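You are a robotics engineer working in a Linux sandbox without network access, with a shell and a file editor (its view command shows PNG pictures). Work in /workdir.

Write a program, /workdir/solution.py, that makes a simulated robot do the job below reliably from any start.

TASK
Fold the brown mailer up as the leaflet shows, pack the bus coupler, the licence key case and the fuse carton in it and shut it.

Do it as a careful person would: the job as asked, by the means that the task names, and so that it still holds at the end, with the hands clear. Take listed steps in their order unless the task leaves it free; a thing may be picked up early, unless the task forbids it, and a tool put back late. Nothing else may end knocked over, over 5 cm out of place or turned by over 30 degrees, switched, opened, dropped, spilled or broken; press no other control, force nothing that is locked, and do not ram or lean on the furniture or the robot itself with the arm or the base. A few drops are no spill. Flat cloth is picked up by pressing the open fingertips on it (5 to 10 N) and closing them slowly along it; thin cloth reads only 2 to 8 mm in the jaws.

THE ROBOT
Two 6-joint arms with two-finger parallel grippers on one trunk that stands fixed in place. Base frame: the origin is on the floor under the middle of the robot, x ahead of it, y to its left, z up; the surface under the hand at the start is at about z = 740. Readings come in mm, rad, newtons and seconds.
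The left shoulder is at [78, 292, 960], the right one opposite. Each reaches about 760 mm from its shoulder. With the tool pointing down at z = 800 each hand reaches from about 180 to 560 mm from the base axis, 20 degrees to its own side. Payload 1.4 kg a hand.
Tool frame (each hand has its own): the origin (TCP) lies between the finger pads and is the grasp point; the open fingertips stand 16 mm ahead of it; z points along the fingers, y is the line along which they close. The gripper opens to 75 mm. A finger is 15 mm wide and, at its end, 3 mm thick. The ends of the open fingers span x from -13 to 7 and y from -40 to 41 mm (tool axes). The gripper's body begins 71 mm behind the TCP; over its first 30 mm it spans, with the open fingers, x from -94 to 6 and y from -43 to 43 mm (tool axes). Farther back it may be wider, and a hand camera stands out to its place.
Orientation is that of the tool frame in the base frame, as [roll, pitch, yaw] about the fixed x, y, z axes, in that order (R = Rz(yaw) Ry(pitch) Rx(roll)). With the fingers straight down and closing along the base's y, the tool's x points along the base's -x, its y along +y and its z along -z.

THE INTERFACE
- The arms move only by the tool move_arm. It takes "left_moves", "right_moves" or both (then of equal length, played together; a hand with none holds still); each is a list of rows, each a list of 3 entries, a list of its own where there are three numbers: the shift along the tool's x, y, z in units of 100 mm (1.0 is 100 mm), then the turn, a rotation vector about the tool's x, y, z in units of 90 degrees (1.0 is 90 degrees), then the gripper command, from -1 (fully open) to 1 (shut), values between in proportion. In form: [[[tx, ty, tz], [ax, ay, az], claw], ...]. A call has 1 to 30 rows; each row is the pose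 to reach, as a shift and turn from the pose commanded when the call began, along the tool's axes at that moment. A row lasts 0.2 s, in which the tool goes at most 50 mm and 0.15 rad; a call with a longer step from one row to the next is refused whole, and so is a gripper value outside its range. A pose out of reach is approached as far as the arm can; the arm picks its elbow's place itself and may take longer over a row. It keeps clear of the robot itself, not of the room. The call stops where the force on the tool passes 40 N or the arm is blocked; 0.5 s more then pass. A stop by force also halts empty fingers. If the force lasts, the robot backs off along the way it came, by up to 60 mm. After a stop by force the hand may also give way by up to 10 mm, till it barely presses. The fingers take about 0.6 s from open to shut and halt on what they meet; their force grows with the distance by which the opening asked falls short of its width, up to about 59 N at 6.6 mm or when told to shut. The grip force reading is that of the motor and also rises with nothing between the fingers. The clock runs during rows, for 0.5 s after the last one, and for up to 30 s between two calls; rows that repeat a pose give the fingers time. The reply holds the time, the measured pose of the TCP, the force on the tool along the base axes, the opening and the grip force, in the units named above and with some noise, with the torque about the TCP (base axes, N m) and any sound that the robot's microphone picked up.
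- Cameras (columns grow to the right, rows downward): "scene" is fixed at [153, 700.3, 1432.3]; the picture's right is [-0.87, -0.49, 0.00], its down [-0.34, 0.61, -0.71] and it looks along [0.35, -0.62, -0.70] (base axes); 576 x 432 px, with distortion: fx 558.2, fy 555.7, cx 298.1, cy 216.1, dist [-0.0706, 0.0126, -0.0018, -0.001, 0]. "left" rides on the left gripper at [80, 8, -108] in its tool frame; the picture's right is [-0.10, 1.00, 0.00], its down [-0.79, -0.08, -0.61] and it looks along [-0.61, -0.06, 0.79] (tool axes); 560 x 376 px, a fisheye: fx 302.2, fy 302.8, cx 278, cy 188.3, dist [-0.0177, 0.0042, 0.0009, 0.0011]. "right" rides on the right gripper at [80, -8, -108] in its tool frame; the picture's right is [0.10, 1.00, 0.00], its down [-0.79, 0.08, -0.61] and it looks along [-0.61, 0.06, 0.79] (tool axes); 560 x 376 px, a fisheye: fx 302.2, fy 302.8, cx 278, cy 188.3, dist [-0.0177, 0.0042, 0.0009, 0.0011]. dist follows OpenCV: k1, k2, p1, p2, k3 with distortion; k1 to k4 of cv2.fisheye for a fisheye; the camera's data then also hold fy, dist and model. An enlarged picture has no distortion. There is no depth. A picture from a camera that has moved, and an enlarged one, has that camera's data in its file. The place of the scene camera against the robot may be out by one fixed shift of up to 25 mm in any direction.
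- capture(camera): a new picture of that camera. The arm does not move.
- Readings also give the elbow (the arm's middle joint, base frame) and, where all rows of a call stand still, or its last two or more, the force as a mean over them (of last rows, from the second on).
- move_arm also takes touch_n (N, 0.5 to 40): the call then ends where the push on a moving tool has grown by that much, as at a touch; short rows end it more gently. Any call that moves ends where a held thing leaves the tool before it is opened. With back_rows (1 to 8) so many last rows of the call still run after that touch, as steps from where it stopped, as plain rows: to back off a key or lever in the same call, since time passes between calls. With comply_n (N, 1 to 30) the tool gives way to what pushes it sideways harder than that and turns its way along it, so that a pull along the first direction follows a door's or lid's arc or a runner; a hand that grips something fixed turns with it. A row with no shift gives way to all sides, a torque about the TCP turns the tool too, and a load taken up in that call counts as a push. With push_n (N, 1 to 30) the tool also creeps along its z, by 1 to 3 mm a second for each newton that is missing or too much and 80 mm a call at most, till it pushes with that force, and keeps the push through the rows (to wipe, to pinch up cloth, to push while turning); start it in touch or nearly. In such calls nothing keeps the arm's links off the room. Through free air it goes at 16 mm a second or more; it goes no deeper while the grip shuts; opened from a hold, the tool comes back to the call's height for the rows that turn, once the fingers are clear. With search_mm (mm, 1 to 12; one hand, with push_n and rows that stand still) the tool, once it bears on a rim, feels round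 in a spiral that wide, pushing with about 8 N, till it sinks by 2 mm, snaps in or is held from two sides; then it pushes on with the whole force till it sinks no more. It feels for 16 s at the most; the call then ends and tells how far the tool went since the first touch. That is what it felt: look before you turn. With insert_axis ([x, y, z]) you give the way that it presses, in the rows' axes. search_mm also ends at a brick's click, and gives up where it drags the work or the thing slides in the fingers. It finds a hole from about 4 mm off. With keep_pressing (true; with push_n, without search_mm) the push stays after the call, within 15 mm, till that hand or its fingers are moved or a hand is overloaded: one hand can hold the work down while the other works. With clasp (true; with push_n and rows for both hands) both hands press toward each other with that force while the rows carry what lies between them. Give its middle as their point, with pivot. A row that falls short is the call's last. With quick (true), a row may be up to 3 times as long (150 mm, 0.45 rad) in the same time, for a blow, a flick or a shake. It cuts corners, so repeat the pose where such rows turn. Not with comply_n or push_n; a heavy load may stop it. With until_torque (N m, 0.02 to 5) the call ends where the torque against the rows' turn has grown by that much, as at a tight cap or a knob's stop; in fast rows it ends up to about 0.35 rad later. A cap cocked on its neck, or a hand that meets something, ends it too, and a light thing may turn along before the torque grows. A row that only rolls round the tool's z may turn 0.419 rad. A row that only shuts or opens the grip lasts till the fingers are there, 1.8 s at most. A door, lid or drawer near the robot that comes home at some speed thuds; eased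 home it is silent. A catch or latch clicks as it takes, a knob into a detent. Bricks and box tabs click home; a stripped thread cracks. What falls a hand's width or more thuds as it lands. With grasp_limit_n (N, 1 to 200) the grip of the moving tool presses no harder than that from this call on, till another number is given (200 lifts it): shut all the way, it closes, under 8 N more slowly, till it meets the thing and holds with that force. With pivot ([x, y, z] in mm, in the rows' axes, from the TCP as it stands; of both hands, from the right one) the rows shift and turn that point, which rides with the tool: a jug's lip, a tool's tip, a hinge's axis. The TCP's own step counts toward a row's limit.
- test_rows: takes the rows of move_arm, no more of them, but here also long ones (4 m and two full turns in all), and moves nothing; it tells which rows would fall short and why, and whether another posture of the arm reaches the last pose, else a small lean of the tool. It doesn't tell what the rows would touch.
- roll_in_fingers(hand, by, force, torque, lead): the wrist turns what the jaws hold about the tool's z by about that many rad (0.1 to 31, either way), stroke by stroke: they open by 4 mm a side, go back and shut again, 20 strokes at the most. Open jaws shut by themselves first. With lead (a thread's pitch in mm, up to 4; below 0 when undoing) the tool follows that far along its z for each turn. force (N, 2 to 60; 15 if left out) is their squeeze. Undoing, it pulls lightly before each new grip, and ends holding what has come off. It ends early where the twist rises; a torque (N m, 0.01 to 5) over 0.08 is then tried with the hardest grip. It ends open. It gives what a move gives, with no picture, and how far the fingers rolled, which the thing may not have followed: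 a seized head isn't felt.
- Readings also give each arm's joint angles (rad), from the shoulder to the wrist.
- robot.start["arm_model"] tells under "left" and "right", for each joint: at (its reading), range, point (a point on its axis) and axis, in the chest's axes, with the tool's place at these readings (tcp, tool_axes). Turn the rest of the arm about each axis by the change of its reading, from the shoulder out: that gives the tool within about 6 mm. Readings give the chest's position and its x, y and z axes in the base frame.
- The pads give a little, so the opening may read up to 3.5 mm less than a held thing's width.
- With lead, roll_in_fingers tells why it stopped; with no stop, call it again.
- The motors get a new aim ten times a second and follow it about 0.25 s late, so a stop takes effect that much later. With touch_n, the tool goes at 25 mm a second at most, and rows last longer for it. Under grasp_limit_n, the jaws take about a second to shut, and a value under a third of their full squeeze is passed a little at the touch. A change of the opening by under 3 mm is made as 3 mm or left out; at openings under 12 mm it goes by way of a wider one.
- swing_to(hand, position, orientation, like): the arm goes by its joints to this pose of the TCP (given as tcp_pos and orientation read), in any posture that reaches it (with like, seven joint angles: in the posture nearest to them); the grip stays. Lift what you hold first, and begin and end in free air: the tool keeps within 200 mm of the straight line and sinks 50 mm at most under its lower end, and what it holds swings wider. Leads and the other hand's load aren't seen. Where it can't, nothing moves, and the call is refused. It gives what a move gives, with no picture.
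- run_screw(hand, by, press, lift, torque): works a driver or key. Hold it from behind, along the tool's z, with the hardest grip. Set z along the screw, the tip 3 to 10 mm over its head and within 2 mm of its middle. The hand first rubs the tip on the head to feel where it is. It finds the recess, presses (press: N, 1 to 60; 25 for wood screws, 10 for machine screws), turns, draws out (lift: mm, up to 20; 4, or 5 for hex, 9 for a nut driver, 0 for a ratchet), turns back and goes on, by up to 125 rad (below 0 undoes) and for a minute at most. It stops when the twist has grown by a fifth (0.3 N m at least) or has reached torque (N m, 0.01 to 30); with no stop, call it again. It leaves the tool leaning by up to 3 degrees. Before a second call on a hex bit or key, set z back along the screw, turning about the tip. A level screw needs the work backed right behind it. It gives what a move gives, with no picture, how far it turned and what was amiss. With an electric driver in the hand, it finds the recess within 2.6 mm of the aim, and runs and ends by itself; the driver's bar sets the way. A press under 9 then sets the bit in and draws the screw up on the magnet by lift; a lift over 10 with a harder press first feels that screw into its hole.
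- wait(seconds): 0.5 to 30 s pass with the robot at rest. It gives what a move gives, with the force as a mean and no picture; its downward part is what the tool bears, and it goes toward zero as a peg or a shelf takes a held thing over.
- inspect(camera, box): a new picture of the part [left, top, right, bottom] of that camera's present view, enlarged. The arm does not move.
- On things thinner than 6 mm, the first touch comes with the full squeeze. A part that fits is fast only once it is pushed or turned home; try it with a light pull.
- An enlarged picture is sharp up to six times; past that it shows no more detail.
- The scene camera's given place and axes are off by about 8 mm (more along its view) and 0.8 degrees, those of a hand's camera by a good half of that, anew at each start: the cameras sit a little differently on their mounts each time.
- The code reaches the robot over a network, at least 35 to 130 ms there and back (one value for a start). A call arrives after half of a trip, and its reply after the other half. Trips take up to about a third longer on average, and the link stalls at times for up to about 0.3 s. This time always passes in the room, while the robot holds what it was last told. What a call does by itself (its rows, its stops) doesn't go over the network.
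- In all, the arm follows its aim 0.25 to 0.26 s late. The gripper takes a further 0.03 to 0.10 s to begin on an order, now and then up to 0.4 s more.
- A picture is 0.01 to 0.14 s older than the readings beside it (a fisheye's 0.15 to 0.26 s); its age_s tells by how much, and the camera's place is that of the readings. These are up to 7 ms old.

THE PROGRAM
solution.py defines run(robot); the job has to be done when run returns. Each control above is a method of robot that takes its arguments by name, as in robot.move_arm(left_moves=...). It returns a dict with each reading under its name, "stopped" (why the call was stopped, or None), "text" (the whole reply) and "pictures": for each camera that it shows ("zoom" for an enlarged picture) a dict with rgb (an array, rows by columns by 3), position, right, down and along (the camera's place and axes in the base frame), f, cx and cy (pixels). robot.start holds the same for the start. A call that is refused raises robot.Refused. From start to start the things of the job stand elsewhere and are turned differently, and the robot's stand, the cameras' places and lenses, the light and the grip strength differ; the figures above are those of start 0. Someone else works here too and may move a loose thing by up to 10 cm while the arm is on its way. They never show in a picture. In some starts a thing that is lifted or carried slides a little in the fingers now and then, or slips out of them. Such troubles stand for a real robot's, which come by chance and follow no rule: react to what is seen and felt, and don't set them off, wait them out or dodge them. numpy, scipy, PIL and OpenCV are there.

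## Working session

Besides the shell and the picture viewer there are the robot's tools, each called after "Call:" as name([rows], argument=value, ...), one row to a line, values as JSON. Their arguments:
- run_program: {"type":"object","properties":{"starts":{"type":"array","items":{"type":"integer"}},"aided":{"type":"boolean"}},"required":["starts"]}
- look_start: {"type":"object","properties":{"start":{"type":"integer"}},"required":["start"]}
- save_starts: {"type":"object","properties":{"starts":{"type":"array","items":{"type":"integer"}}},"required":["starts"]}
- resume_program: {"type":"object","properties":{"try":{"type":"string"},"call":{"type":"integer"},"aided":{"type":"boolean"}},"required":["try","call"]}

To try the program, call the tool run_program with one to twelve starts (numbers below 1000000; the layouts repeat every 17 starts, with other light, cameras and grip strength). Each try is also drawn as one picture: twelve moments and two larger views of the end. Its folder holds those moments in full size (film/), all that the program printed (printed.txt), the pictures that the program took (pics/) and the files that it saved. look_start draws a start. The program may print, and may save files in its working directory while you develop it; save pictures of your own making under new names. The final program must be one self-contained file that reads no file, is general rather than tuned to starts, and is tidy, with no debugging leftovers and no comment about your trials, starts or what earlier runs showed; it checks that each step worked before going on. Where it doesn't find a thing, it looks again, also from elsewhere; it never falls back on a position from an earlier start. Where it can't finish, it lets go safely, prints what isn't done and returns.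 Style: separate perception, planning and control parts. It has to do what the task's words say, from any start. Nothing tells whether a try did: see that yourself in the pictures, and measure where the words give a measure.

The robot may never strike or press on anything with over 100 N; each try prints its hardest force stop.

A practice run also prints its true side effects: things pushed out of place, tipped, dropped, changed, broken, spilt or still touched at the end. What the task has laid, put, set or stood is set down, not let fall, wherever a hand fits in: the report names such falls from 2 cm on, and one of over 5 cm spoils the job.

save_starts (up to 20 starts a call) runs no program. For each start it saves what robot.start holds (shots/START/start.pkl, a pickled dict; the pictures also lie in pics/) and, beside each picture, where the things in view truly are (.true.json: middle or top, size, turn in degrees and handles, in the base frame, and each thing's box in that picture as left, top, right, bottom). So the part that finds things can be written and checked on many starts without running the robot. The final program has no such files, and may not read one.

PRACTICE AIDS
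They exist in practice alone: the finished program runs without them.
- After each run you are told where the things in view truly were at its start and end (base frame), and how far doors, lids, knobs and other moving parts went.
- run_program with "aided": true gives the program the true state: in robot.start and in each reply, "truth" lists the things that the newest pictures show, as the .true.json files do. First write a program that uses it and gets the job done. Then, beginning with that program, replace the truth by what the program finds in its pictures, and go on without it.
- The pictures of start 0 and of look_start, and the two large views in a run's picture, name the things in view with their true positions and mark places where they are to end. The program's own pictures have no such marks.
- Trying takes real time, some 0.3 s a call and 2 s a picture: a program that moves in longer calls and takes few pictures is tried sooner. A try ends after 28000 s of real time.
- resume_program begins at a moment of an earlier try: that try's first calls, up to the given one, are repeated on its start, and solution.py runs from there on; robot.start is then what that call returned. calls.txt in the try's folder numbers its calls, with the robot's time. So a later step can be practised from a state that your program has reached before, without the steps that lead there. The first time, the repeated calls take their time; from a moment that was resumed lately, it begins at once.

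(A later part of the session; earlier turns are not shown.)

```bash
cd /workdir; ls; ls src dev; wc -l src/*; grep -h FAIL runs/083_*/out.txt | cut -c1-200; cat dev/hook.py; cat dev/s4.py
```

```text
bak
dev
pics
runs
shots
solution.py
src
start0
tmp
dev:
blank.py
box0.py
build.py
cal1.py
cal2.py
cal3.py
clear.py
col1.py
dry.py
drys.py
e1.py
e10.py
e11.py
e12.py
e2.py
e3.py
e4.py
e5.py
e6.py
e7.py
e8.py
e9.py
ed.py
final.sh
hook.py
kin.py
kin_test.py
lay.py
lg.py
lib.py
lib0.py
maps.py
mk.sh
mont.py
o.sh
ortho.py
res.py
resume.py
s1.py
s2.py
s3.py
s4.py
sag.py
sag2.py
t1.py
t10.py
t11.py
t12.py
t13.py
t2.py
t3.py
t4.py
t5.py
t6.py
t7.py
t8.py
t9.py
t_cal.py
t_k.py
t_reach.py
vis0.py

src:
a_base.py
b_arm.py
c_mailer.py
d_vision.py
e_plan.py
f_control.py
g_job.py
h_main.py
  117 src/a_base.py
  118 src/b_arm.py
  162 src/c_mailer.py
  365 src/d_vision.py
  350 src/e_plan.py
  133 src/f_control.py
  662 src/g_job.py
   23 src/h_main.py
 1930 total
FAIL 91 AttributeError: Can't get local object 'once.<locals>.f' [('run', 2023), ('script', 2095), ('stages', 2046), ('checkpoint', 2002)]
FAIL 135 AttributeError: Can't get local object 'once.<locals>.f' [('run', 2023), ('script', 2095), ('stages', 2046), ('checkpoint', 2002)]
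FAIL 125 AttributeError: Can't get local object 'once.<locals>.f' [('run', 2023), ('script', 2095), ('stages', 2046), ('checkpoint', 2002)]
FAIL 125 AttributeError: Can't get local object 'once.<locals>.f' [('run', 2023), ('script', 2095), ('stages', 2046), ('checkpoint', 2002)]
FAIL 103 AttributeError: Can't get local object 'once.<locals>.f' [('run', 2023), ('script', 2095), ('stages', 2046), ('checkpoint', 2002)]
FAIL 125 AttributeError: Can't get local object 'once.<locals>.f' [('run', 2023), ('script', 2095), ('stages', 2046), ('checkpoint', 2002)]
FAIL 138 AttributeError: Can't get local object 'once.<locals>.f' [('run', 2023), ('script', 2095), ('stages', 2046), ('checkpoint', 2002)]
FAIL 113 AttributeError: Can't get local object 'once.<locals>.f' [('run', 2023), ('script', 2095), ('stages', 2046), ('checkpoint', 2002)]
FAIL 111 AttributeError: Can't get local object 'once.<locals>.f' [('run', 2023), ('script', 2095), ('stages', 2046), ('checkpoint', 2002)]
FAIL 103 AttributeError: Can't get local object 'once.<locals>.f' [('run', 2023), ('script', 2095), ('stages', 2046), ('checkpoint', 2002)]
FAIL 127 AttributeError: Can't get local object 'once.<locals>.f' [('run', 2023), ('script', 2095), ('stages', 2046), ('checkpoint', 2002)]

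# ---------------- dev harness
import pickle,base64,builtins,traceback
np.set_printoptions(suppress=True,precision=1,linewidth=220)
_out=open('out.txt','w')
def log(*a): builtins.print(*a,file=_out,flush=True)
SHORT={'front wall':'F','back wall':'B','lid':'L','tuck flap':'T'}
SKIP=[]
class Spy:
    def __init__(s,robot,n=0): s.r=robot; s.n=n; s.start=robot.start; s.T={}; s.scene=None; s.take(robot.start); s.L=[]
    def take(s,r):
        for t in r.get('truth',[]): s.T[t['name']]=t
        s.fresh={t['name'] for t in r.get('truth',[])}
    def __getattr__(s,k):
        f=getattr(s.r,k)
        if not callable(f) or k=='Refused': return f
        def g(**a):
            r=f(**a); s.n+=1; s.take(r); s.reply=r
            if k=='move_arm': s.L.append((s.n,{k:v for k,v in r.items() if k!='pictures'}))
            return r
        return g
    def angles(s,skip=SKIP):
        return ' '.join('%s=%.0f'%(SHORT.get(n[13:],''.join(w[0] for w in n.split()[2:])),t['now']) for n,t in sorted(s.T.items()) if 'now' in t and abs(t['now'])>1.5 and n in s.fresh and not any(k in n for k in skip))
    def frame(s):
        t=s.T['brown mailer']; return Frame(t['centre'][0],t['centre'][1],t['yaw']+90)
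    def zoom(s,p,half):
        if s.scene is None: s.scene=s.capture(camera='scene')['pictures']['scene']
        c=s.scene; d=np.asarray(p)-c['position']; z=d@c['along']; x,y=d@c['right']/z,d@c['down']/z
        k=1+c['dist'][0]*(x*x+y*y); u,v=c['cx']+c['f']*x*k,c['cy']+c['fy']*y*k; w=half*c['f']/z
        H,W=c['rgb'].shape[:2]; u=np.clip(u,w,W-w); v=np.clip(v,w*.75,H-w*.75)
        s.inspect(camera='scene',box=[int(u-w),int(v-w*.75),int(u+w),int(v+w*.75)])
VERBOSE=[False]; ZOOM=[None]; GAUGE=[None]; HZ=[None]
_play=Arms._play
WANT={}
def AIM(self,h,rows): return WANT[h].p
_move,_swing=Arms.move,Arms.swing
def spy_move(self,*a,**k):
    WANT.update({h:(k[h] if isinstance(k[h],Pose) else k[h][-1]) for h in HANDS if h in k}); return _move(self,*a,**k)
def spy_swing(self,*a,**k):
    WANT.update({h:k[h] for h in HANDS if h in k}); return _swing(self,*a,**k)
Arms.move,Arms.swing=spy_move,spy_swing
def spy_play(self,rows,rest,**o):
    try: _play(self,rows,rest,**o)
    finally:
        r=self.robot
        if r.L: r.L[-1][1]['cmd']={h:inverse(h,*self.sent[h])[0] for h in HANDS}
        if VERBOSE[0] and JOB.box:
            f=JOB.box; m=r.T.get('brown mailer')
            s=' '.join('%s %s d%s F%s'%(h[0],np.round(f.to_local(self.tip(h).p)).astype(int),np.round(f.R.T@(self.tip(h).p-AIM(self,h,rows))).astype(int),np.round(f.R.T@self.push(h),1))+(' g%.0f/%.0f'%(rows[h][-1].gap,self.opening(h)) if self.opening(h)>1 else '') for h in rows)
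            snd=[l for l in self.reply['text'].split('\n') if any(w in l for w in ('sound','click','hear','thud','stopped','short'))]
            log(r.n,s,'|',r.angles(),'|',m and '%s %.0f'%(np.round(f.to_local(m['centre'])).astype(int),wrap(m['yaw']+90-f.yaw))+(' tilt %s'%m['tilt'] if m['tilt'] else ''),*snd)
        if ZOOM[0] and JOB.box and min(self.tip(h).p[2] for h in rows)<TABLE_Z+ZOOM[0][2]: r.zoom(JOB.box.to_world(ZOOM[0][0]),ZOOM[0][1])
        if HZ[0]:
            h,w=HZ[0]; r.inspect(camera=h,box=[max(0,278-w),max(0,164-int(w*.75)),min(560,278+w),min(376,164+int(w*.75))]) if w else r.capture(camera=h)
Arms._play=spy_play
_look=Arms.look
LOOKS=[]; TAG=['']
def spy_look(self,hand):
    r=self.robot; v=_look(self,hand)
    LOOKS.append(dict(tag=TAG[0],n=r.n,hand=hand,pic={**r.reply['pictures'][hand],'rgb':cv2.imencode('.png',r.reply['pictures'][hand]['rgb'])[1]},tip=self.read_tip(hand),errors=self.models[hand].errors,gap=self.opening(hand),
        other=tuple(self.tip(OTHER[hand])),T={k:dict(t) for k,t in r.T.items()},fresh=set(r.fresh),gauge=GAUGE[0],box=JOB.box and (JOB.box.x,JOB.box.y,JOB.box.yaw)))
    return v
Arms.look=spy_look
def true_box():
    """truth in the calibrated gauge"""
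    t=JOB.arms.robot.frame(); g=GAUGE[0]
    return Frame(t.x+g[0],t.y+g[1],t.yaw+g[2])
def set_gauge():
    t=JOB.arms.robot.frame(); b=JOB.box; GAUGE[0]=(b.x-t.x,b.y-t.y,wrap(b.yaw-t.yaw)); log('gauge',np.array(GAUGE[0]))
def checkpoint(name):
    a=JOB.arms; r=a.robot; a.robot=None; rep=a.reply; a.reply={k:v for k,v in rep.items() if k not in('pictures','truth')}; a.heard=''
    pickle.dump((r.n,pack(JOB),GAUGE[0],r.T),open('cp_%s.pkl'%name,'wb')); a.robot=r; a.reply=rep
    log('==',name,r.n,'t=%.0f'%rep['time'])
def pack(o):
    if isinstance(o,tuple) and hasattr(o,'_fields'): return ('@t',type(o).__name__,[pack(v) for v in o])
    if isinstance(o,(list,tuple)): return ('@l',isinstance(o,list),[pack(v) for v in o])
    if isinstance(o,dict): return {k:pack(v) for k,v in o.items()}
    if hasattr(o,'__dict__') and type(o).__name__ in globals(): return None if type(o).__name__=='View' else ('@o',type(o).__name__,pack(o.__dict__))
    return o
def unpack(o):
    if isinstance(o,dict): return {k:unpack(v) for k,v in o.items()}
    if isinstance(o,tuple):
        if o[0]=='@t': return globals()[o[1]](*map(unpack,o[2]))
        if o[0]=='@l': return (list if o[1] else tuple)(map(unpack,o[2]))
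        x=object.__new__(globals()[o[1]]); x.__dict__=unpack(o[2]); return x
    return o
def run(robot):
    global JOB
    spy=Spy(robot); JOB=Job(spy)
    if STATE:
        n,j,GAUGE[0],T=pickle.loads(base64.b64decode(STATE)); old=unpack(j); JOB.arms.__dict__.update({k:v for k,v in old.arms.__dict__.items() if k!='robot'})
        JOB.__dict__.update({k:v for k,v in old.__dict__.items() if k!='arms'}); spy.n=n; spy.T={**T,**spy.T}
    try: script(JOB,spy)
    except Exception: log('FAIL',spy.n,traceback.format_exc().strip().split('\n')[-1],[(f.name,f.lineno) for f in traceback.extract_tb(__import__('sys').exc_info()[2])][-5:])
    pickle.dump(spy.L,open('log.pkl','wb')); pickle.dump(LOOKS,open('looks.pkl','wb'))
def short(n): return {'front':'F','back':'B','lid':'L','tuck':'T'}.get(n,''.join(w[0] for w in n.split()))
def true_angles(spy): return {n[13:].replace('wall top','top').replace('lid wing','wing').replace(' wall','').replace(' flap',''):t['now'] for n,t in spy.T.items() if 'now' in t}
_observe=Job.observe
def spy_observe(self,hand,creases=()):
    r=self.arms.robot; TAG[0]='obs'; v=_observe(self,hand,creases); TAG[0]=''; b=self.box; A=true_angles(r)
    t=true_box() if GAUGE[0] and r.T else b
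    log('obs',r.n,hand[0],'%.0f,%.0f,%.0f'%(b.x,b.y,b.yaw),'e%.0f,%.0f,%.0f'%(b.x-t.x,b.y-t.y,wrap(b.yaw-t.yaw)),' '.join('%s%.0f/%.0f'%(short(c),self.angles[c],A.get(c,-99)) for c in dict.fromkeys(['back','front','lid',*creases])))
    return v
Job.observe=spy_observe
def print(*a): log('>>',JOB.arms.robot.n,*a)
_letgo=Job.let_go
def spy_letgo(self):
    import sys; log('let_go',self.arms.robot.n,str(sys.exc_info()[1])[:90]); _letgo(self)
Job.let_go=spy_letgo
def stages(job,spy,names):
    for n in names:
        getattr(job,n)()
        if n=='make_room':
            job.slide_blank(job.route.sideways); set_gauge(); log([len(g) for g in job.groups],job.route,job.things)
        if n=='pack_things': log(*[job.box.to_local(spy.T[k]['centre']) for k in THINGS if k in spy.T])
        checkpoint(n)
ALL='make_room raise_ends turn_in_ears roll_sides pack_things fold_flaps shut'.split()
LAY={0:(322,86),1:(427,135),2:(455,53),3:(353,80),4:(416,20),5:(418,130),6:(346,41),9:(403,153),10:(407,117),14:(437,-77),15:(450,-11),16:(294,-49)}
def once(obj,name,fault,nth=1):
    """the nth call of a method runs fault(original,*args) instead"""
    orig=getattr(obj,name); c=[0]
    def f(*a,**k):
        c[0]+=1
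        if c[0]==nth: log('FAULT',name,JOB.arms.robot.n); return fault(orig,*a,**k)
        return orig(*a,**k)
    setattr(obj,name,f)
def drop_at(job,place):
    def f(orig,name,floor):
        hand,_,lean=job.load; a=job.arms
        if place:
            a.swing(**{hand:over_box(hand,job.box,lean,-10,250,105)}); a.move(**{hand:over_box(hand,job.box,lean,*place)})
        a.move(rest=3,**{hand:a.aims[hand]._replace(gap=THINGS[name].width+5)})
        try: a.move(rest=3,**{hand:a.aims[hand]._replace(gap=0.)})
        finally: raise Slipped('left the tool (fault)')
    return f
def script(job,spy):
    c=spy.T['brown mailer']['centre']; L=min(LAY,key=lambda k:np.hypot(LAY[k][0]-c[0],LAY[k][1]-c[1])); log('layout',L)
    G=globals()
    def shift_thing(orig,name,*a):
        p=job.things[name]; job.things[name]=Frame(p.x-50,p.y+np.sign(p.y)*70,p.yaw+25); return orig(name,*a)
    def shift_box(orig,*a):
        p=job.box; job.box=Frame(p.x+30,p.y-70,p.yaw+10); return orig(*a)
    def abort_draw(orig,hand):
        cp=G['closing_path']; G['closing_path']=lambda *a:cp(*a)[:9]
        orig(hand); G['closing_path']=cp; raise Stopped('fault')
    def underfold(orig,hand):
        bw=G['behind_wing']; G['behind_wing']=lambda h,b,a,s=1.:bw(h,b,min(a,143),s); orig(hand); G['behind_wing']=bw
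    def weak(orig,hand):
        wp=G['wall_pinch']; G['wall_pinch']=lambda h,b,up,gap,down=0.,out=85.:wp(h,b,max(up,28),gap,0,out); orig(hand); G['wall_pinch']=wp
    def notilt(orig,hand):
        t=G['tilted']; G['tilted']=lambda p,*a:p; orig(hand); G['tilted']=t
    if L==0: once(job,'put_in',drop_at(job,None)); once(job,'draw_lid',abort_draw)
    if L==1: once(job,'put_in',drop_at(job,(-10,135,105)),2)
    if L==2: once(job,'straighten_back',lambda o,h:None)
    if L==3: once(job,'fold_wing',underfold,2)
    if L==4: once(job,'lock_side',weak)
    if L==5: once(job,'raise_side',notilt); once(job,'put_in',drop_at(job,(-10,95,105)),3)
    if L==6: once(job,'tow',shift_thing); once(job,'pick',shift_thing,2)
    if L==9: once(job,'drag',shift_box)
    if L==10: once(job,'put_in',drop_at(job,(-10,20,105)),1)
    if L==15: once(job,'raise_back',shift_box); once(job,'lock_side',weak,2)
    if L==16: once(job,'put_in',drop_at(job,(-10,250,105)),3); once(job,'press_lid',lambda o,h:(_ for _ in ()).throw(Stopped('fault')))
    stages(job,spy,ALL)
```

```bash
cd /workdir; cat src/g_job.py
```

```text
# ======================================================================================
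# The job
# ======================================================================================

class Job:
    def __init__(self, robot):
        self.arms = Arms(robot)
        self.box = self.room = self.route = self.holder = self.load = None
        self.angles = dict.fromkeys(PANELS, 0.0)
        self.things = {}
        self.groups, self.frames, self.touches = [], [], []

    # ---- looking ---------------------------------------------------------------------

    def go_home(self, *hands):
        self.arms.swing(**{hand: home_pose(hand) for hand in hands or HANDS})

    def look_from(self, hand, pose):
        self.arms.swing(rest=2, **{hand: pose})
        return self.arms.look(hand)

    def find_blank(self):
        self.go_home()
        self.arms.swing(rest=2, **{hand: survey_poses(hand)[0] for hand in HANDS})
        views = [self.arms.look(hand) for hand in HANDS]
        guess = search_blank(views)
        for view in views:
            sighting = sight_blank(view, guess)
            if sighting:
                self.box = blank_frame(view, sighting)
        if self.box is None:
            raise Failure("the flat mailer was not found")
        self.go_home()

    def learn_arms(self):
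        """Views of the blank and a touch on it tell how the arms truly lie; the blank has to lie still meanwhile."""
        for _ in range(3):
            self.find_blank()
            self.groups, self.frames, self.touches, sightings = [], [], [], []
            for hand in HANDS:
                sightings += [sight_blank(self.look_from(hand, pose), self.box)
                              for pose in calibration_poses(hand, self.box) if self.arms.models[hand].reaches(pose)]
                self.go_home(hand)
            if all(sum(seen.hand == hand for seen in sightings if seen) >= 4 for hand in HANDS):
                self.note_sightings(sightings, self.box)
                self.feel_blank()
                self.look_at_blank(self.box)
                if self.frames[0].near(self.frames[1], 8, 3) and all_agree(self.groups[0], self.arms.models, self.frames[0]):
                    return
            self.arms.adopt({hand: ArmModel(hand) for hand in HANDS})
        raise Failure("the blank could not be measured")

    def note_sightings(self, group, frame):
        self.groups.append([sighting for sighting in group if sighting])
        models, self.frames = calibrate(self.groups, [*self.frames, frame], self.touches)
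        self.arms.adopt(models)
        self.box = self.frames[-1]

    def feel_blank(self):
        """Both hands come down on the blank, which tells the true height of the fingertips."""
        grip = Frame(self.box.x, self.box.y, np.clip(wrap(self.box.yaw, 90), -30, 30))
        self.arms.swing(**drag_poses(grip, 90))
        self.arms.move(**drag_poses(grip, 20))
        for height in (2, -3, -8, -13):
            self.arms.move(step=8, **{hand: pressing(pose, 4) for hand, pose in drag_poses(grip, height).items()})
            if all(self.arms.push(hand)[2] < -3.5 for hand in HANDS):
                break
        self.touches = [(hand, self.arms.read_tip(hand), TABLE_Z + CARD) for hand in HANDS]
        self.lift_off(*HANDS)
        self.go_home()

    def look_at_blank(self, guess):
        group = []
        for hand in HANDS:
            view = self.look_from(hand, overview_pose(hand, guess))
            group.append(sight_blank(view, guess) or sight_blank(view, search_blank([view])))
            self.go_home(hand)
            if group[-1]:
                guess = blank_frame(view, group[-1])
        self.note_sightings(group, guess)

    def survey(self, *hands):
        views = []
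        for poses in zip(*map(survey_poses, hands)):
            self.arms.swing(rest=2, **dict(zip(hands, poses)))
            views += [self.arms.look(hand) for hand in hands]
        self.go_home(*hands)
        return views

    def find_things(self, *names):
        views = self.survey(*HANDS)
        for name in names:
            self.things[name] = find_thing(name, views, TableMap(3.0))
            if self.things[name] is None:
                raise Failure(f"the {name} was not found")
        return views

    def look_round(self):
        self.room = Room(self.find_things(*THINGS), self.box, self.things)
        self.route = plan_route(self.room, self.box)

    def approach(self, name, hand, hover):
        """Brings a hand over a thing and looks again; tells whether the thing lies about where it was expected."""
        expected = self.things[name]
        place = find_thing(name, [self.look_from(hand, hover)], TableMap.around(expected))
        if place is None:
            self.go_home(hand)
            self.find_things(name)
            return False
        self.things[name] = place
        return np.linalg.norm(place.origin - expected.origin) < 25 and abs(wrap(place.yaw - expected.yaw, 180)) < 15

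    def observe(self, hand, creases=()):
        """Looks where the mailer stands and how far some creases, which were just worked on, are folded."""
        guesses = [{**self.angles, **{name: rest_of(name).usual for name in creases}}, self.angles]
        if "lid" in creases:
            guesses.append(SHUT)
        for _ in range(3):
            views = [self.look_from(hand, pose) for pose in mailer_poses(hand, self.box)]
            self.go_home(hand)
            box, angles, share = read_mailer(views, self.box, guesses, {"back", "front", "lid", *creases})
            if share > 0.68:
                self.box, self.angles = box, angles
                return views
            self.box = search_mailer(views, self.box, guesses[0])
        raise Failure("the mailer was not seen where and as it should be")

    def is_folded(self, crease):
        return self.angles[crease] >= rest_of(crease).least

    # ---- making room -----------------------------------------------------------------

    def mailer_points(self):
        return np.vstack(placed_plates(self.box, self.angles))

    def places_for(self, name, keep_clear):
        place = self.things[name]
        others = [thing_rim(*thing) for thing in self.things.items() if thing[0] != name]
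        return parking_places(self.room, nearer_hand(place), place, np.vstack([self.mailer_points(), *others]), keep_clear)

    def tow(self, name, goal):
        """The fingertips press on a thing and draw it over the table."""
        arms, hand, up = self.arms, nearer_hand(self.things[name]), THING_HEIGHT - 5
        if self.approach(name, hand, over_thing(hand, self.things[name])):
            start = self.things[name]
            pull = (goal.origin - start.origin) / max(np.linalg.norm(goal.origin - start.origin), 1)
            arms.move(**{hand: tow_pose(hand, start, 45)})
            arms.move(step=8, **{hand: [tow_pose(hand, start, THING_HEIGHT), tow_pose(hand, start, up, 3.5)]})
            arms.move(step=10, **{hand: [tow_pose(hand, place, up, 3.5, pull) for place in way(start, goal, count=5)]})
            self.lift_off(hand)
            self.things[name] = goal
            self.approach(name, hand, over_thing(hand, goal))
        self.go_home(hand)

    def clear_way(self):
        swept = swept_points(self.box, self.route).reshape(-1, 3)
        for name in THINGS:
            for margin in (25, 18, 12, 6):
                if distances(thing_rim(name, self.things[name]), swept).min() > margin:
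                    break
                self.tow(name, self.places_for(name, swept)[0])

    # ---- sliding the blank -----------------------------------------------------------

    def slide_blank(self, goal):
        for _ in range(8):
            if self.box.near(goal, 20, 7):
                return
            turn, shift = wrap(goal.yaw - self.box.yaw), (goal.origin - self.box.origin)[:2]
            share = 1 / np.ceil(max(abs(turn) / 56, np.linalg.norm(shift) / 130))
            self.look_at_blank(self.drag(share * turn, share * shift))
        raise Failure("the blank could not be turned")

    def drag(self, turn, shift):
        arms, box = self.arms, self.box
        stroke = 1.38 * turn + 5 * np.sign(turn)
        start, end = Frame(box.x, box.y, -stroke / 2), Frame(box.x + shift[0], box.y + shift[1], stroke / 2)
        arms.swing(**drag_poses(start, 90))
        arms.move(step=15, **{hand: [raised(pose, 10), pressing(pose, 4)] for hand, pose in drag_poses(start, CARD).items()})
        arms.move(step=9, **drag_stroke(start, end))
        self.lift_off(*HANDS)
        self.go_home()
        return Frame(end.x, end.y, box.yaw + turn)

    # ---- holding and lifting ---------------------------------------------------------

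    def press(self, hand, pose, down=12):
        self.arms.swing(**{hand: backed_off(raised(pose, 40), 130)})
        self.arms.move(**{hand: [backed_off(raised(pose, 12), 30), raised(pose, 12)]})
        self.arms.move(step=10, **{hand: [pose, pressing(pose, down)]})

    def lift_off(self, *hands):
        tips = {hand: self.arms.tip(hand) for hand in hands}
        self.arms.move(step=15, **{hand: [tip, raised(tip, 10)] for hand, tip in tips.items()})
        self.arms.move(**{hand: [backed_off(raised(tip, 10), 30), backed_off(raised(tip, 40), 100)]
                          for hand, tip in tips.items()})

    def let_go(self):
        """Sets down what is carried, opens both hands a little and draws them back."""
        load, self.holder, self.load = self.load, None, None
        if load and self.arms.opening(load.hand) > 30:
            with suppress(Stopped):
                self.put_back(load)
        for hand in HANDS:
            tip = self.arms.tip(hand)._replace(gap=min(self.arms.opening(hand) + 20, MAX_GAP))
            with suppress(Stopped):
                self.arms.move(step=10, rest=3, squeeze=200, **{hand: tip})
            with suppress(Stopped):
                self.arms.move(step=20, **{hand: [backed_off(tip, 60), raised(backed_off(tip, 90), 40)]})
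            with suppress(Stopped):
                self.go_home(hand)

    def catch_edge(self, flap):
        """Presses one corner of the fingertips against the edge of a flat flap.

        Returns a function that gives the pose which holds that edge at an angle.
        """
        arms, hand = self.arms, flap.hand

        def beside(out, up, inward=0.0, upward=0.0):
            return flap.cornered(flap.at(flap.length + out, up, 3, inward, upward), *LIFTING_CORNER)

        arms.swing(**{hand: flap.at(flap.length + 14, 100, 5)})
        arms.move(**{hand: beside(12, 12)})
        arms.move(step=8, **{hand: beside(12, -1, upward=-5)})
        table = flap.locate(arms.tip(hand))[1]
        arms.move(step=6, **{hand: [beside(12, table), beside(2, table, flap.preload), beside(2, table, flap.preload, -6)]})
        edge = flap.locate(arms.tip(hand))[0]

        def holding(angle, load, axes=LIFTING_CORNER):
            return raised(flap.cornered(flap.around(edge, angle, 0, 1.5, load, flap.preload), *axes), table)

        return holding

    def scoop(self, flap, height, load):
        """Drags the edge of a long flap up by friction and rolls the fingertips under it.

        The far corner of the fingertips lifts; tilting then brings their near corner below the card.
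        """
        holding = self.catch_edge(flap)
        lift = [(0, 3, 10, -10), (0.07, 3, 10, -10), (0.2, 3, 10, -10), (0.33, 3, 10, -10), (0.5, 3, -26, -10),
                (0.65, 28, -26, -5), (0.85, 52, -24, 0), (1, 70, -22, 0)]
        path = [holding(np.degrees(np.arcsin(share * height / flap.length)), load, axes) for share, *axes in lift]
        self.arms.move(step=12, turn=6, **{flap.hand: path})

    def crease(self, flap, leans, start, top=170, radius=52):
        """With the fingertips behind a flap, folds it over, waits for it to set and lets it back gently."""
        def on_flap(angle, share=1.0):
            return flap.around(radius, angle, np.interp(angle, *leans), 4,
                               share * crease_moment(flap.width, angle) / radius)

        self.arms.move(step=12, **{flap.hand: [on_flap(a) for a in range(start, top + 1, 5)]})
        self.arms.wait(8)
        self.arms.move(step=10, **{flap.hand: [on_flap(a, np.interp(a, (0.47 * top, 0.85 * top), (0, 1)))
                                               for a in np.linspace(top, 0.38 * top, top // 12)]})

    # ---- the leaflet's steps ---------------------------------------------------------

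    def raise_back(self, attempt):
        if self.angles["back"] < 10:
            self.slide_blank(self.route.sideways)
        arms, work = self.arms, self.box.turned(-90)
        along, preload = SCOOPS[attempt % len(SCOOPS)]
        chain = Flap("left", work, BASE_X, TUCK_END - BASE_X, 2 * EAR_Y, max(along, 365 - work.x), preload)
        self.press("right", work.pose(0, -28, CARD, tool_axes(0, -50)), 16)
        self.scoop(chain, 60, 0.3)
        arms.move(step=10, left=[chain.around(radius, a, lean, 4, crease_moment(chain.width, a) / radius)
                                 for radius, a, lean in LID_LIFT])
        self.crease(chain, ((55, 100), (70, 45)), 55)
        arms.move(left=[chain.at(70, 45, 60), chain.at(200, 110, 30)])
        self.go_home("left")
        self.lift_off("right")
        self.go_home("right")

    def raise_front(self):
        """A flat front wall is too short to be dragged up: tipping the blank back by its lid lets the fingertips under it."""
        arms, work = self.arms, self.box.turned(-90)
        along = -20 if work.x > 372 else 22
        wall = Flap("right", work, BASE_X, WALL, 2 * EAR_Y, along)
        before_lid, hold = work.pose(-20, 10, 185, tool_axes(-25)), work.pose(along - 5, 24, CARD, tool_axes(-10))
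        arms.swing(right=wall.at(WALL + 60, 80, 50))
        arms.move(left=[*round_lid(work), before_lid], right=wall.at(WALL + 18, 8, 62))
        arms.move(step=14, left=work.pose(-20, 150, 185, tool_axes(-25)))
        arms.move(step=15, right=wall.at(WALL - 24, 7, 62))
        arms.move(step=14, left=before_lid)
        arms.move(left=[work.pose(-45, 10, 100, tool_axes(-10)), raised(hold, 15)])
        arms.move(step=10, left=[hold, pressing(hold, 25)])
        arms.move(step=10, right=wall.around(52, 12, 62, 4))
        self.crease(wall, ((55, 90, 140), (62, 45, 55)), 20, 150, 54)
        arms.move(right=[wall.at(70, 60, 40), wall.at(130, 130, 20)])
        self.go_home("right")
        arms.move(step=15, left=[arms.tip("left"), raised(hold, 12)])
        arms.move(left=[work.pose(-45, 10, 100, tool_axes(-10)), *reversed(round_lid(work))])
        self.go_home("left")

    def grip_front(self, hand, along):
        arms, box = self.arms, self.box
        arms.move(**{hand: [front_grip(hand, box, 14, along, 110, 60), front_grip(hand, box, 14, along, 46, 60)]})
        arms.move(step=4, rest=2, squeeze=200, **{hand: front_grip(hand, box, 2, along, 46, 0)})
        if arms.opening(hand) < 0.8:
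< truncated lines 302-364 >
...box.R[:, 1])
        arms.swing(**{hand: raised(outside, 70)})
        arms.move(**{hand: [outside, start]})
        arms.move(step=10, **{hand: [ear.behind(a) for a in range(0, 151, 10)]})
        arms.wait(6)
        arms.move(step=8, **{hand: [ear.behind(a, ramp(a, 85, 145)) for a in range(140, 59, -10)]})
        arms.move(**{hand: backed_off(ear.behind(60, 0), 70)})

    def fold_side(self, hand):
        self.hold_front(OTHER[hand])
        self.straighten_back(hand)
        outer, top, inner = (self.angles[f"{hand} {part}"] for part in ("outer", "top", "inner"))
        if top + inner < 45:
            self.raise_side(hand)
        else:
            around = around_side(hand, self.box, outer, top + inner)
            self.arms.swing(**{hand: shifted(backed_off(around, 100), 120 * SIDE[hand] * self.box.R[:, 1])})
            self.arms.move(step=20, **{hand: [backed_off(around, 100), around]})
        self.arms.insist(hand, roll_path(hand, self.box, top + inner), step=7, turn=4.5)
        self.lock_side(hand)
        self.go_home(hand)

    def straighten_back(self, hand):
        """The side wall's top only gets over the ears when the back wall is nearly upright.

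        A crease sticks where it is left, within some degrees, so a nudge will do.
        """
        for top in (92, 94, 96) if self.is_folded(f"{OTHER[hand]} outer") else (98, 102, 108):
            if self.angles["back"] > 81:
                return
            path = [behind_back(hand, self.box, a) for a in (52, 75, 86, top, 88, 82, 72, 52)]
            behind, aside = shifted(path[0], 42 * self.box.R[:, 0]), 85 * SIDE[hand] * self.box.R[:, 1]
            self.arms.swing(**{hand: raised(shifted(behind, aside), 30)})
            self.arms.move(**{hand: [shifted(behind, aside), behind]})
            self.arms.move(step=8, **{hand: path})
            self.arms.move(**{hand: [shifted(path[0], aside), raised(shifted(path[0], aside), 120)]})
            self.observe(hand, ["back"])

    def raise_side(self, hand):
        """The other hand, which holds the front wall, tilts the mailer so that the fingertips get under the flap."""
        arms, holder = self.arms, OTHER[hand]
        flap = Flap(hand, self.box, BASE_Y, FLAP_END - BASE_Y, 2 * BASE_X, along=-25)
        hold = arms.aims[holder]
        level = hold._replace(force=np.zeros(3))
        arms.swing(**{hand: flap.at(flap.length + 40, 80, 55)})
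        arms.move(step=8, turn=2, **{holder: [level, tilted(level, self.box, hand, 12)]})
        arms.move(**{hand: flap.at(flap.length + 20, 28, 55)})
        arms.move(step=15, **{hand: flap.at(flap.length - 24, 28, 55)})
        arms.move(step=8, turn=2, **{holder: [level, hold]})
        arms.move(step=10, **{hand: [flap.around(radius, a, np.interp(a, (15, 45), (55, 66)), 4, 0.9) for radius, a in
                                     ((122, 18), (120, 30), (115, 45), (112, 60), (112, 75), (112, 90))]})
        if np.linalg.norm(arms.tip(hand).p - arms.aims[hand].p) > 14:
            raise Stopped("the side flap has caught on something")

    def lock_side(self, hand):
        """A firm pinch brings the tab over its slot; the jaws ease, and the palm presses the wall down till it clicks."""
        arms, box = self.arms, self.box
        for down in (14, 17, 20, 22):
            arms.insist(hand, wall_pinch(hand, box, 30, 0), squeeze=200, rest=4)
            if arms.opening(hand) < 1.7 * CARD:
                raise Stopped("the side wall is not in the jaws")
            arms.insist(hand, wall_pinch(hand, box, 30, 0), squeeze=4, rest=2)
            arms.insist(hand, [wall_pinch(hand, box, 20, 0, 2), wall_pinch(hand, box, 14, 0, down)], step=5, rest=2)
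            arms.insist(hand, wall_pinch(hand, box, 14, 13, down), rest=3)
            arms.insist(hand, wall_pinch(hand, box, 28, 13), step=10)
            if "click" in arms.heard:
                break
        arms.move(rest=2, squeeze=200, **{hand: wall_pinch(hand, box, 28, 30)})
        arms.move(**{hand: backed_off(wall_pinch(hand, box, 40, 30), 110)})

    def bring_in_reach(self, name):
        """Tows a thing that can't be gripped where it lies to where it can. Returns the grip."""
        for _ in range(4):
            model = self.arms.models[nearer_hand(self.things[name])]
            in_the_way = np.vstack([self.mailer_points(), self.room.standing])
            grip = choose_grip(model, self.things[name], in_the_way)
            if grip:
                return grip
            places = self.places_for(name, self.mailer_points())
            self.tow(name, next((place for place in places if all(
                choose_grip(model, place.turned(turn), in_the_way) for turn in (0, -15, 15))), places[0]))
        raise Failure(f"the {name} could not be brought within reach")

    def pick(self, name):
        arms, width = self.arms, THINGS[name].width
        for _ in range(5):
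            hand, place, lean = self.bring_in_reach(name)
            if not self.approach(name, hand, item_grip(place, lean, CARRY_HEIGHT, MAX_GAP)):
                continue
            seen, gap = self.things[name], min(width + 26, MAX_GAP)
            place = Frame(seen.x, seen.y, place.yaw + wrap(seen.yaw - place.yaw, 180))
            arms.move(**{hand: item_grip(place, lean, 55, gap)})
            arms.follow(hand, [item_grip(place, lean, up, gap) for up in (36, 22, 4)], 12)
            arms.move(squeeze=25, rest=6, **{hand: arms.aims[hand]._replace(gap=0.0)})
            if abs(arms.opening(hand) - width) < 6:
                self.load = Grip(hand, place, lean)
                arms.move(step=20, **{hand: item_grip(place, lean, CARRY_HEIGHT, 0)})
                return
            arms.move(squeeze=200, rest=3, **{hand: arms.aims[hand]._replace(gap=MAX_GAP)})
            arms.move(**{hand: item_grip(place, lean, CARRY_HEIGHT, MAX_GAP)})
        raise Failure(f"the {name} could not be picked up")

    def put_in(self, name, floor):
        arms, gap, (hand, _, lean) = self.arms, THINGS[name].width + 7, self.load

        def at(*place):
            return over_box(hand, self.box, lean, *place)

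        arms.swing(**{hand: at(-10, 250, CARRY_HEIGHT)})
        arms.move(**{hand: [at(-10, 0, CARRY_HEIGHT), at(9, 0, 90)]})
        arms.move(step=15, **{hand: at(9, 0, floor + 17)})
        arms.move(step=5, **{hand: at(9, 0, floor + 7, 0, 3)})
        if arms.tip(hand).p[2] > arms.aims[hand].p[2] + 12:
            raise Stopped(f"the {name} came down on something")
        self.load = None
        arms.move(rest=4, squeeze=200, **{hand: at(9, 0, floor + 8, gap)})
        arms.move(step=20, **{hand: [at(9, 0, 50, gap), at(-10, 0, CARRY_HEIGHT, gap)]})
        arms.move(**{hand: at(-15, 250, 130, gap)})

    def put_back(self, load):
        arms, (hand, place, lean) = self.arms, load
        tip = arms.tip(hand)._replace(gap=0.0)
        arms.move(step=15, **{hand: raised(tip, TABLE_Z + CARRY_HEIGHT + 20 - tip.p[2])})
        arms.move(**{hand: over_box(hand, self.box, lean, -15, 250, CARRY_HEIGHT + 10)})
        arms.swing(**{hand: item_grip(place, lean, CARRY_HEIGHT, 0)})
        arms.move(step=10, **{hand: [item_grip(place, lean, 14, 0), item_grip(place, lean, 4, 0, 2)]})

    def pack(self, name):
        floor = CARD + THING_HEIGHT * (len(THINGS) - len(self.things))
        for _ in range(4):
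            hand = nearer_hand(self.things[name])
            try:
                self.centre_mailer(OTHER[hand])
                self.pick(name)
                self.put_in(name, floor)
            except Stopped as stop:
                print(f"Starting with the {name} again: {stop}")
                self.let_go()
            if lies_inside(name, self.observe(hand), self.box, floor):
                del self.things[name]
                return
            self.find_things(name)
        raise Failure(f"the {name} could not be put in")

    def fold_lid_flaps(self, hand):
        """Folds the wing on a hand's side, and the tuck flap, while the other hand holds the lid."""
        self.centre_mailer(OTHER[hand])
        self.clamp_lid(OTHER[hand])
        if not self.is_folded(f"{hand} wing"):
            self.fold_wing(hand)
        if not self.is_folded("tuck"):
            self.fold_tuck(hand)
        self.go_home(hand)
        self.leave_lid(OTHER[hand])
        self.go_home()

    def fold_last_wing(self, hand):
        self.hold_front(OTHER[hand])
        self.fold_wing(hand)
        self.go_home(hand)
        self.leave_front()

    def clamp_lid(self, hand):
        arms = self.arms
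        arms.swing(**{hand: raised(lid_clamp(hand, self.box, 175, 50), 20)})
        arms.move(**{hand: lid_clamp(hand, self.box, 64, 50)})
        arms.move(squeeze=200, rest=4, **{hand: lid_clamp(hand, self.box, 64, 0)})

    def leave_lid(self, hand):
        self.arms.move(rest=3, **{hand: lid_clamp(hand, self.box, 64, 40)})
        self.arms.move(**{hand: lid_clamp(hand, self.box, 170, 40)})

    def fold_wing(self, hand):
        arms, box = self.arms, self.box
        start = shifted(behind_wing(hand, box, 0), 16 * box.R[:, 0])
        outside = shifted(start, 55 * SIDE[hand] * box.R[:, 1])
        arms.swing(**{hand: raised(outside, 30)})
        arms.move(**{hand: [outside, start]})
        arms.move(step=10, **{hand: [behind_wing(hand, box, a) for a in (*range(0, 151, 10), 158)]})
        arms.wait(6)
        arms.move(step=8, **{hand: [behind_wing(hand, box, a, ramp(a, 90, 150)) for a in range(150, 59, -10)]})
        arms.move(**{hand: backed_off(behind_wing(hand, box, 60, 0), 70)})

    def fold_tuck(self, hand):
        """The soft wrists need to be told the force: it grows till the flap gives, and the other hand answers it."""
        arms, box, holder = self.arms, self.box, OTHER[hand]
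        hold = arms.aims[holder]

        def push_to(angle, push, **options):
            pose = behind_tuck(hand, box, angle, push)
            arms.move(**options, **{hand: pose, holder: hold._replace(force=-pose.force * (1, 1, 0))})

        start = shifted(behind_tuck(hand, box, 0), 16 * box.R[:, 0])
        arms.swing(**{hand: shifted(start, 80 * SIDE[hand] * box.R[:, 1])})
        arms.move(**{hand: start})
        angle, push = 0.0, 1.5
        for _ in range(25):
            push_to(min(angle + 14, 120), push, step=10)
            before, angle = angle, tuck_angle(box, arms.tip(hand))
            if angle > 114:
                break
            push = np.clip(push + (min(before + 12, 118) - angle) / 10, 0.5, 7)
        arms.wait(6)
        for angle, share in ((100, 0.7), (80, 0.3), (60, 0), (40, 0)):
            push_to(angle, share * push, step=8)
        arms.move(**{hand: shifted(behind_tuck(hand, box, 40), 110 * SIDE[hand] * box.R[:, 1])})

    def shut_lid(self, hand):
        """One hand pinches the tuck flap in and draws the lid down; the other takes it over and presses it home."""
        if self.angles["lid"] < 62:
            self.draw_lid(hand)
            self.touch_lid(OTHER[hand], 66)
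            self.leave_corner(hand)
        else:
            self.touch_lid(OTHER[hand], self.angles["lid"])
        self.press_lid(OTHER[hand])

    def draw_lid(self, hand):
        path = closing_path(hand, self.box, max(self.angles["lid"], 0))
        self.arms.swing(**{hand: shifted(raised(path[0], 30), 60 * SIDE[hand] * self.box.R[:, 1])})
        self.arms.move(**{hand: raised(path[0], 15)})
        self.arms.follow(hand, path[1:], 15)

    def touch_lid(self, hand, lid):
        self.arms.swing(**{hand: backed_off(on_lid(hand, self.box, lid, 20), 80)})
        self.arms.move(**{hand: on_lid(hand, self.box, lid, 15)})
        self.arms.move(step=5, **{hand: on_lid(hand, self.box, lid + 2, 0, 2.5)})

    def leave_corner(self, hand):
        released, aside = self.arms.tip(hand)._replace(gap=MAX_GAP), 60 * SIDE[hand] * self.box.R[:, 1]
        self.arms.move(step=3, **{hand: released})
        self.arms.move(**{hand: [backed_off(released, 25), shifted(backed_off(released, 70), aside)]})

    def press_lid(self, hand):
        arms, box = self.arms, self.box
        arms.move(step=5, **{hand: [on_lid(hand, box, a, 0, down) for a, down in ((78, 3), (88, 3), (92, 4), (94, 8))]})
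        self.square_front(OTHER[hand])
        arms.move(step=3, **{hand: [on_lid(hand, box, 90), on_lid(hand, box, 90, 12)]})
        arms.move(**{hand: backed_off(on_lid(hand, box, 90, 40), 80)})
        self.go_home()

    def square_front(self, hand):
        """The tuck flap pushes the front wall outward as it goes in; the fingertips push it back."""
        before = front_grip(hand, self.box, 24, 30, 56, 0)
        against = front_grip(hand, self.box, 6, 30, 56, 0)._replace(force=3 * self.box.R[:, 0])
        self.arms.swing(**{hand: front_grip(hand, self.box, 30, 130, 130, 0)})
        self.arms.move(**{hand: [raised(before, 40), before]})
        self.arms.move(step=6, rest=8, **{hand: against})
        self.arms.move(step=6, **{hand: before})
        self.arms.move(**{hand: [raised(before, 40), front_grip(hand, self.box, 30, 130, 130, 0)]})

    # ---- the whole -------------------------------------------------------------------

    def achieve(self, creases, eye, step, attempts=3, sound=""):
        """Does a step till the pictures of one hand show its creases folded, and till its sound was heard."""
        self.arms.heard = ""
        for attempt in range(attempts):
            try:
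                step(attempt)
            except Stopped as stop:
                print(f"Letting go of the {creases[0]} fold: {stop}")
                self.let_go()
            self.observe(eye, creases)
            unfolded = [name for name in creases if not self.is_folded(name)]
            if not unfolded and sound in self.arms.heard:
                return
        if unfolded:
            raise Failure(f"the {' and the '.join(unfolded)} would not fold")

    def make_room(self):
        self.learn_arms()
        self.look_round()
        self.clear_way()
        self.slide_blank(self.route.via)

    def raise_ends(self):
        self.achieve(["back"], "right", self.raise_back, 8)
        self.achieve(["front"], "right", lambda _: self.raise_front())
        self.turn_ahead()

    def turn_in_ears(self):
        for hand in ("right", "left"):
            self.achieve([f"{hand} back ear", f"{hand} front ear"], hand, lambda _: self.fold_ears(hand))

    def roll_sides(self):
        for hand in ("left", "right"):
            creases = [f"{hand} outer", f"{hand} top", f"{hand} inner"]
            self.achieve(creases, hand, lambda _: self.fold_side(hand), 4, "click")

    def pack_things(self):
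        for name in THINGS:
            self.pack(name)

    def fold_flaps(self):
        self.achieve(["right wing", "tuck"], "right", lambda _: self.fold_lid_flaps("right"))
        self.achieve(["left wing"], "left", lambda _: self.fold_last_wing("left"))

    def shut(self):
        self.achieve(["lid", "tuck"], "right", lambda _: self.shut_lid("right"))
```

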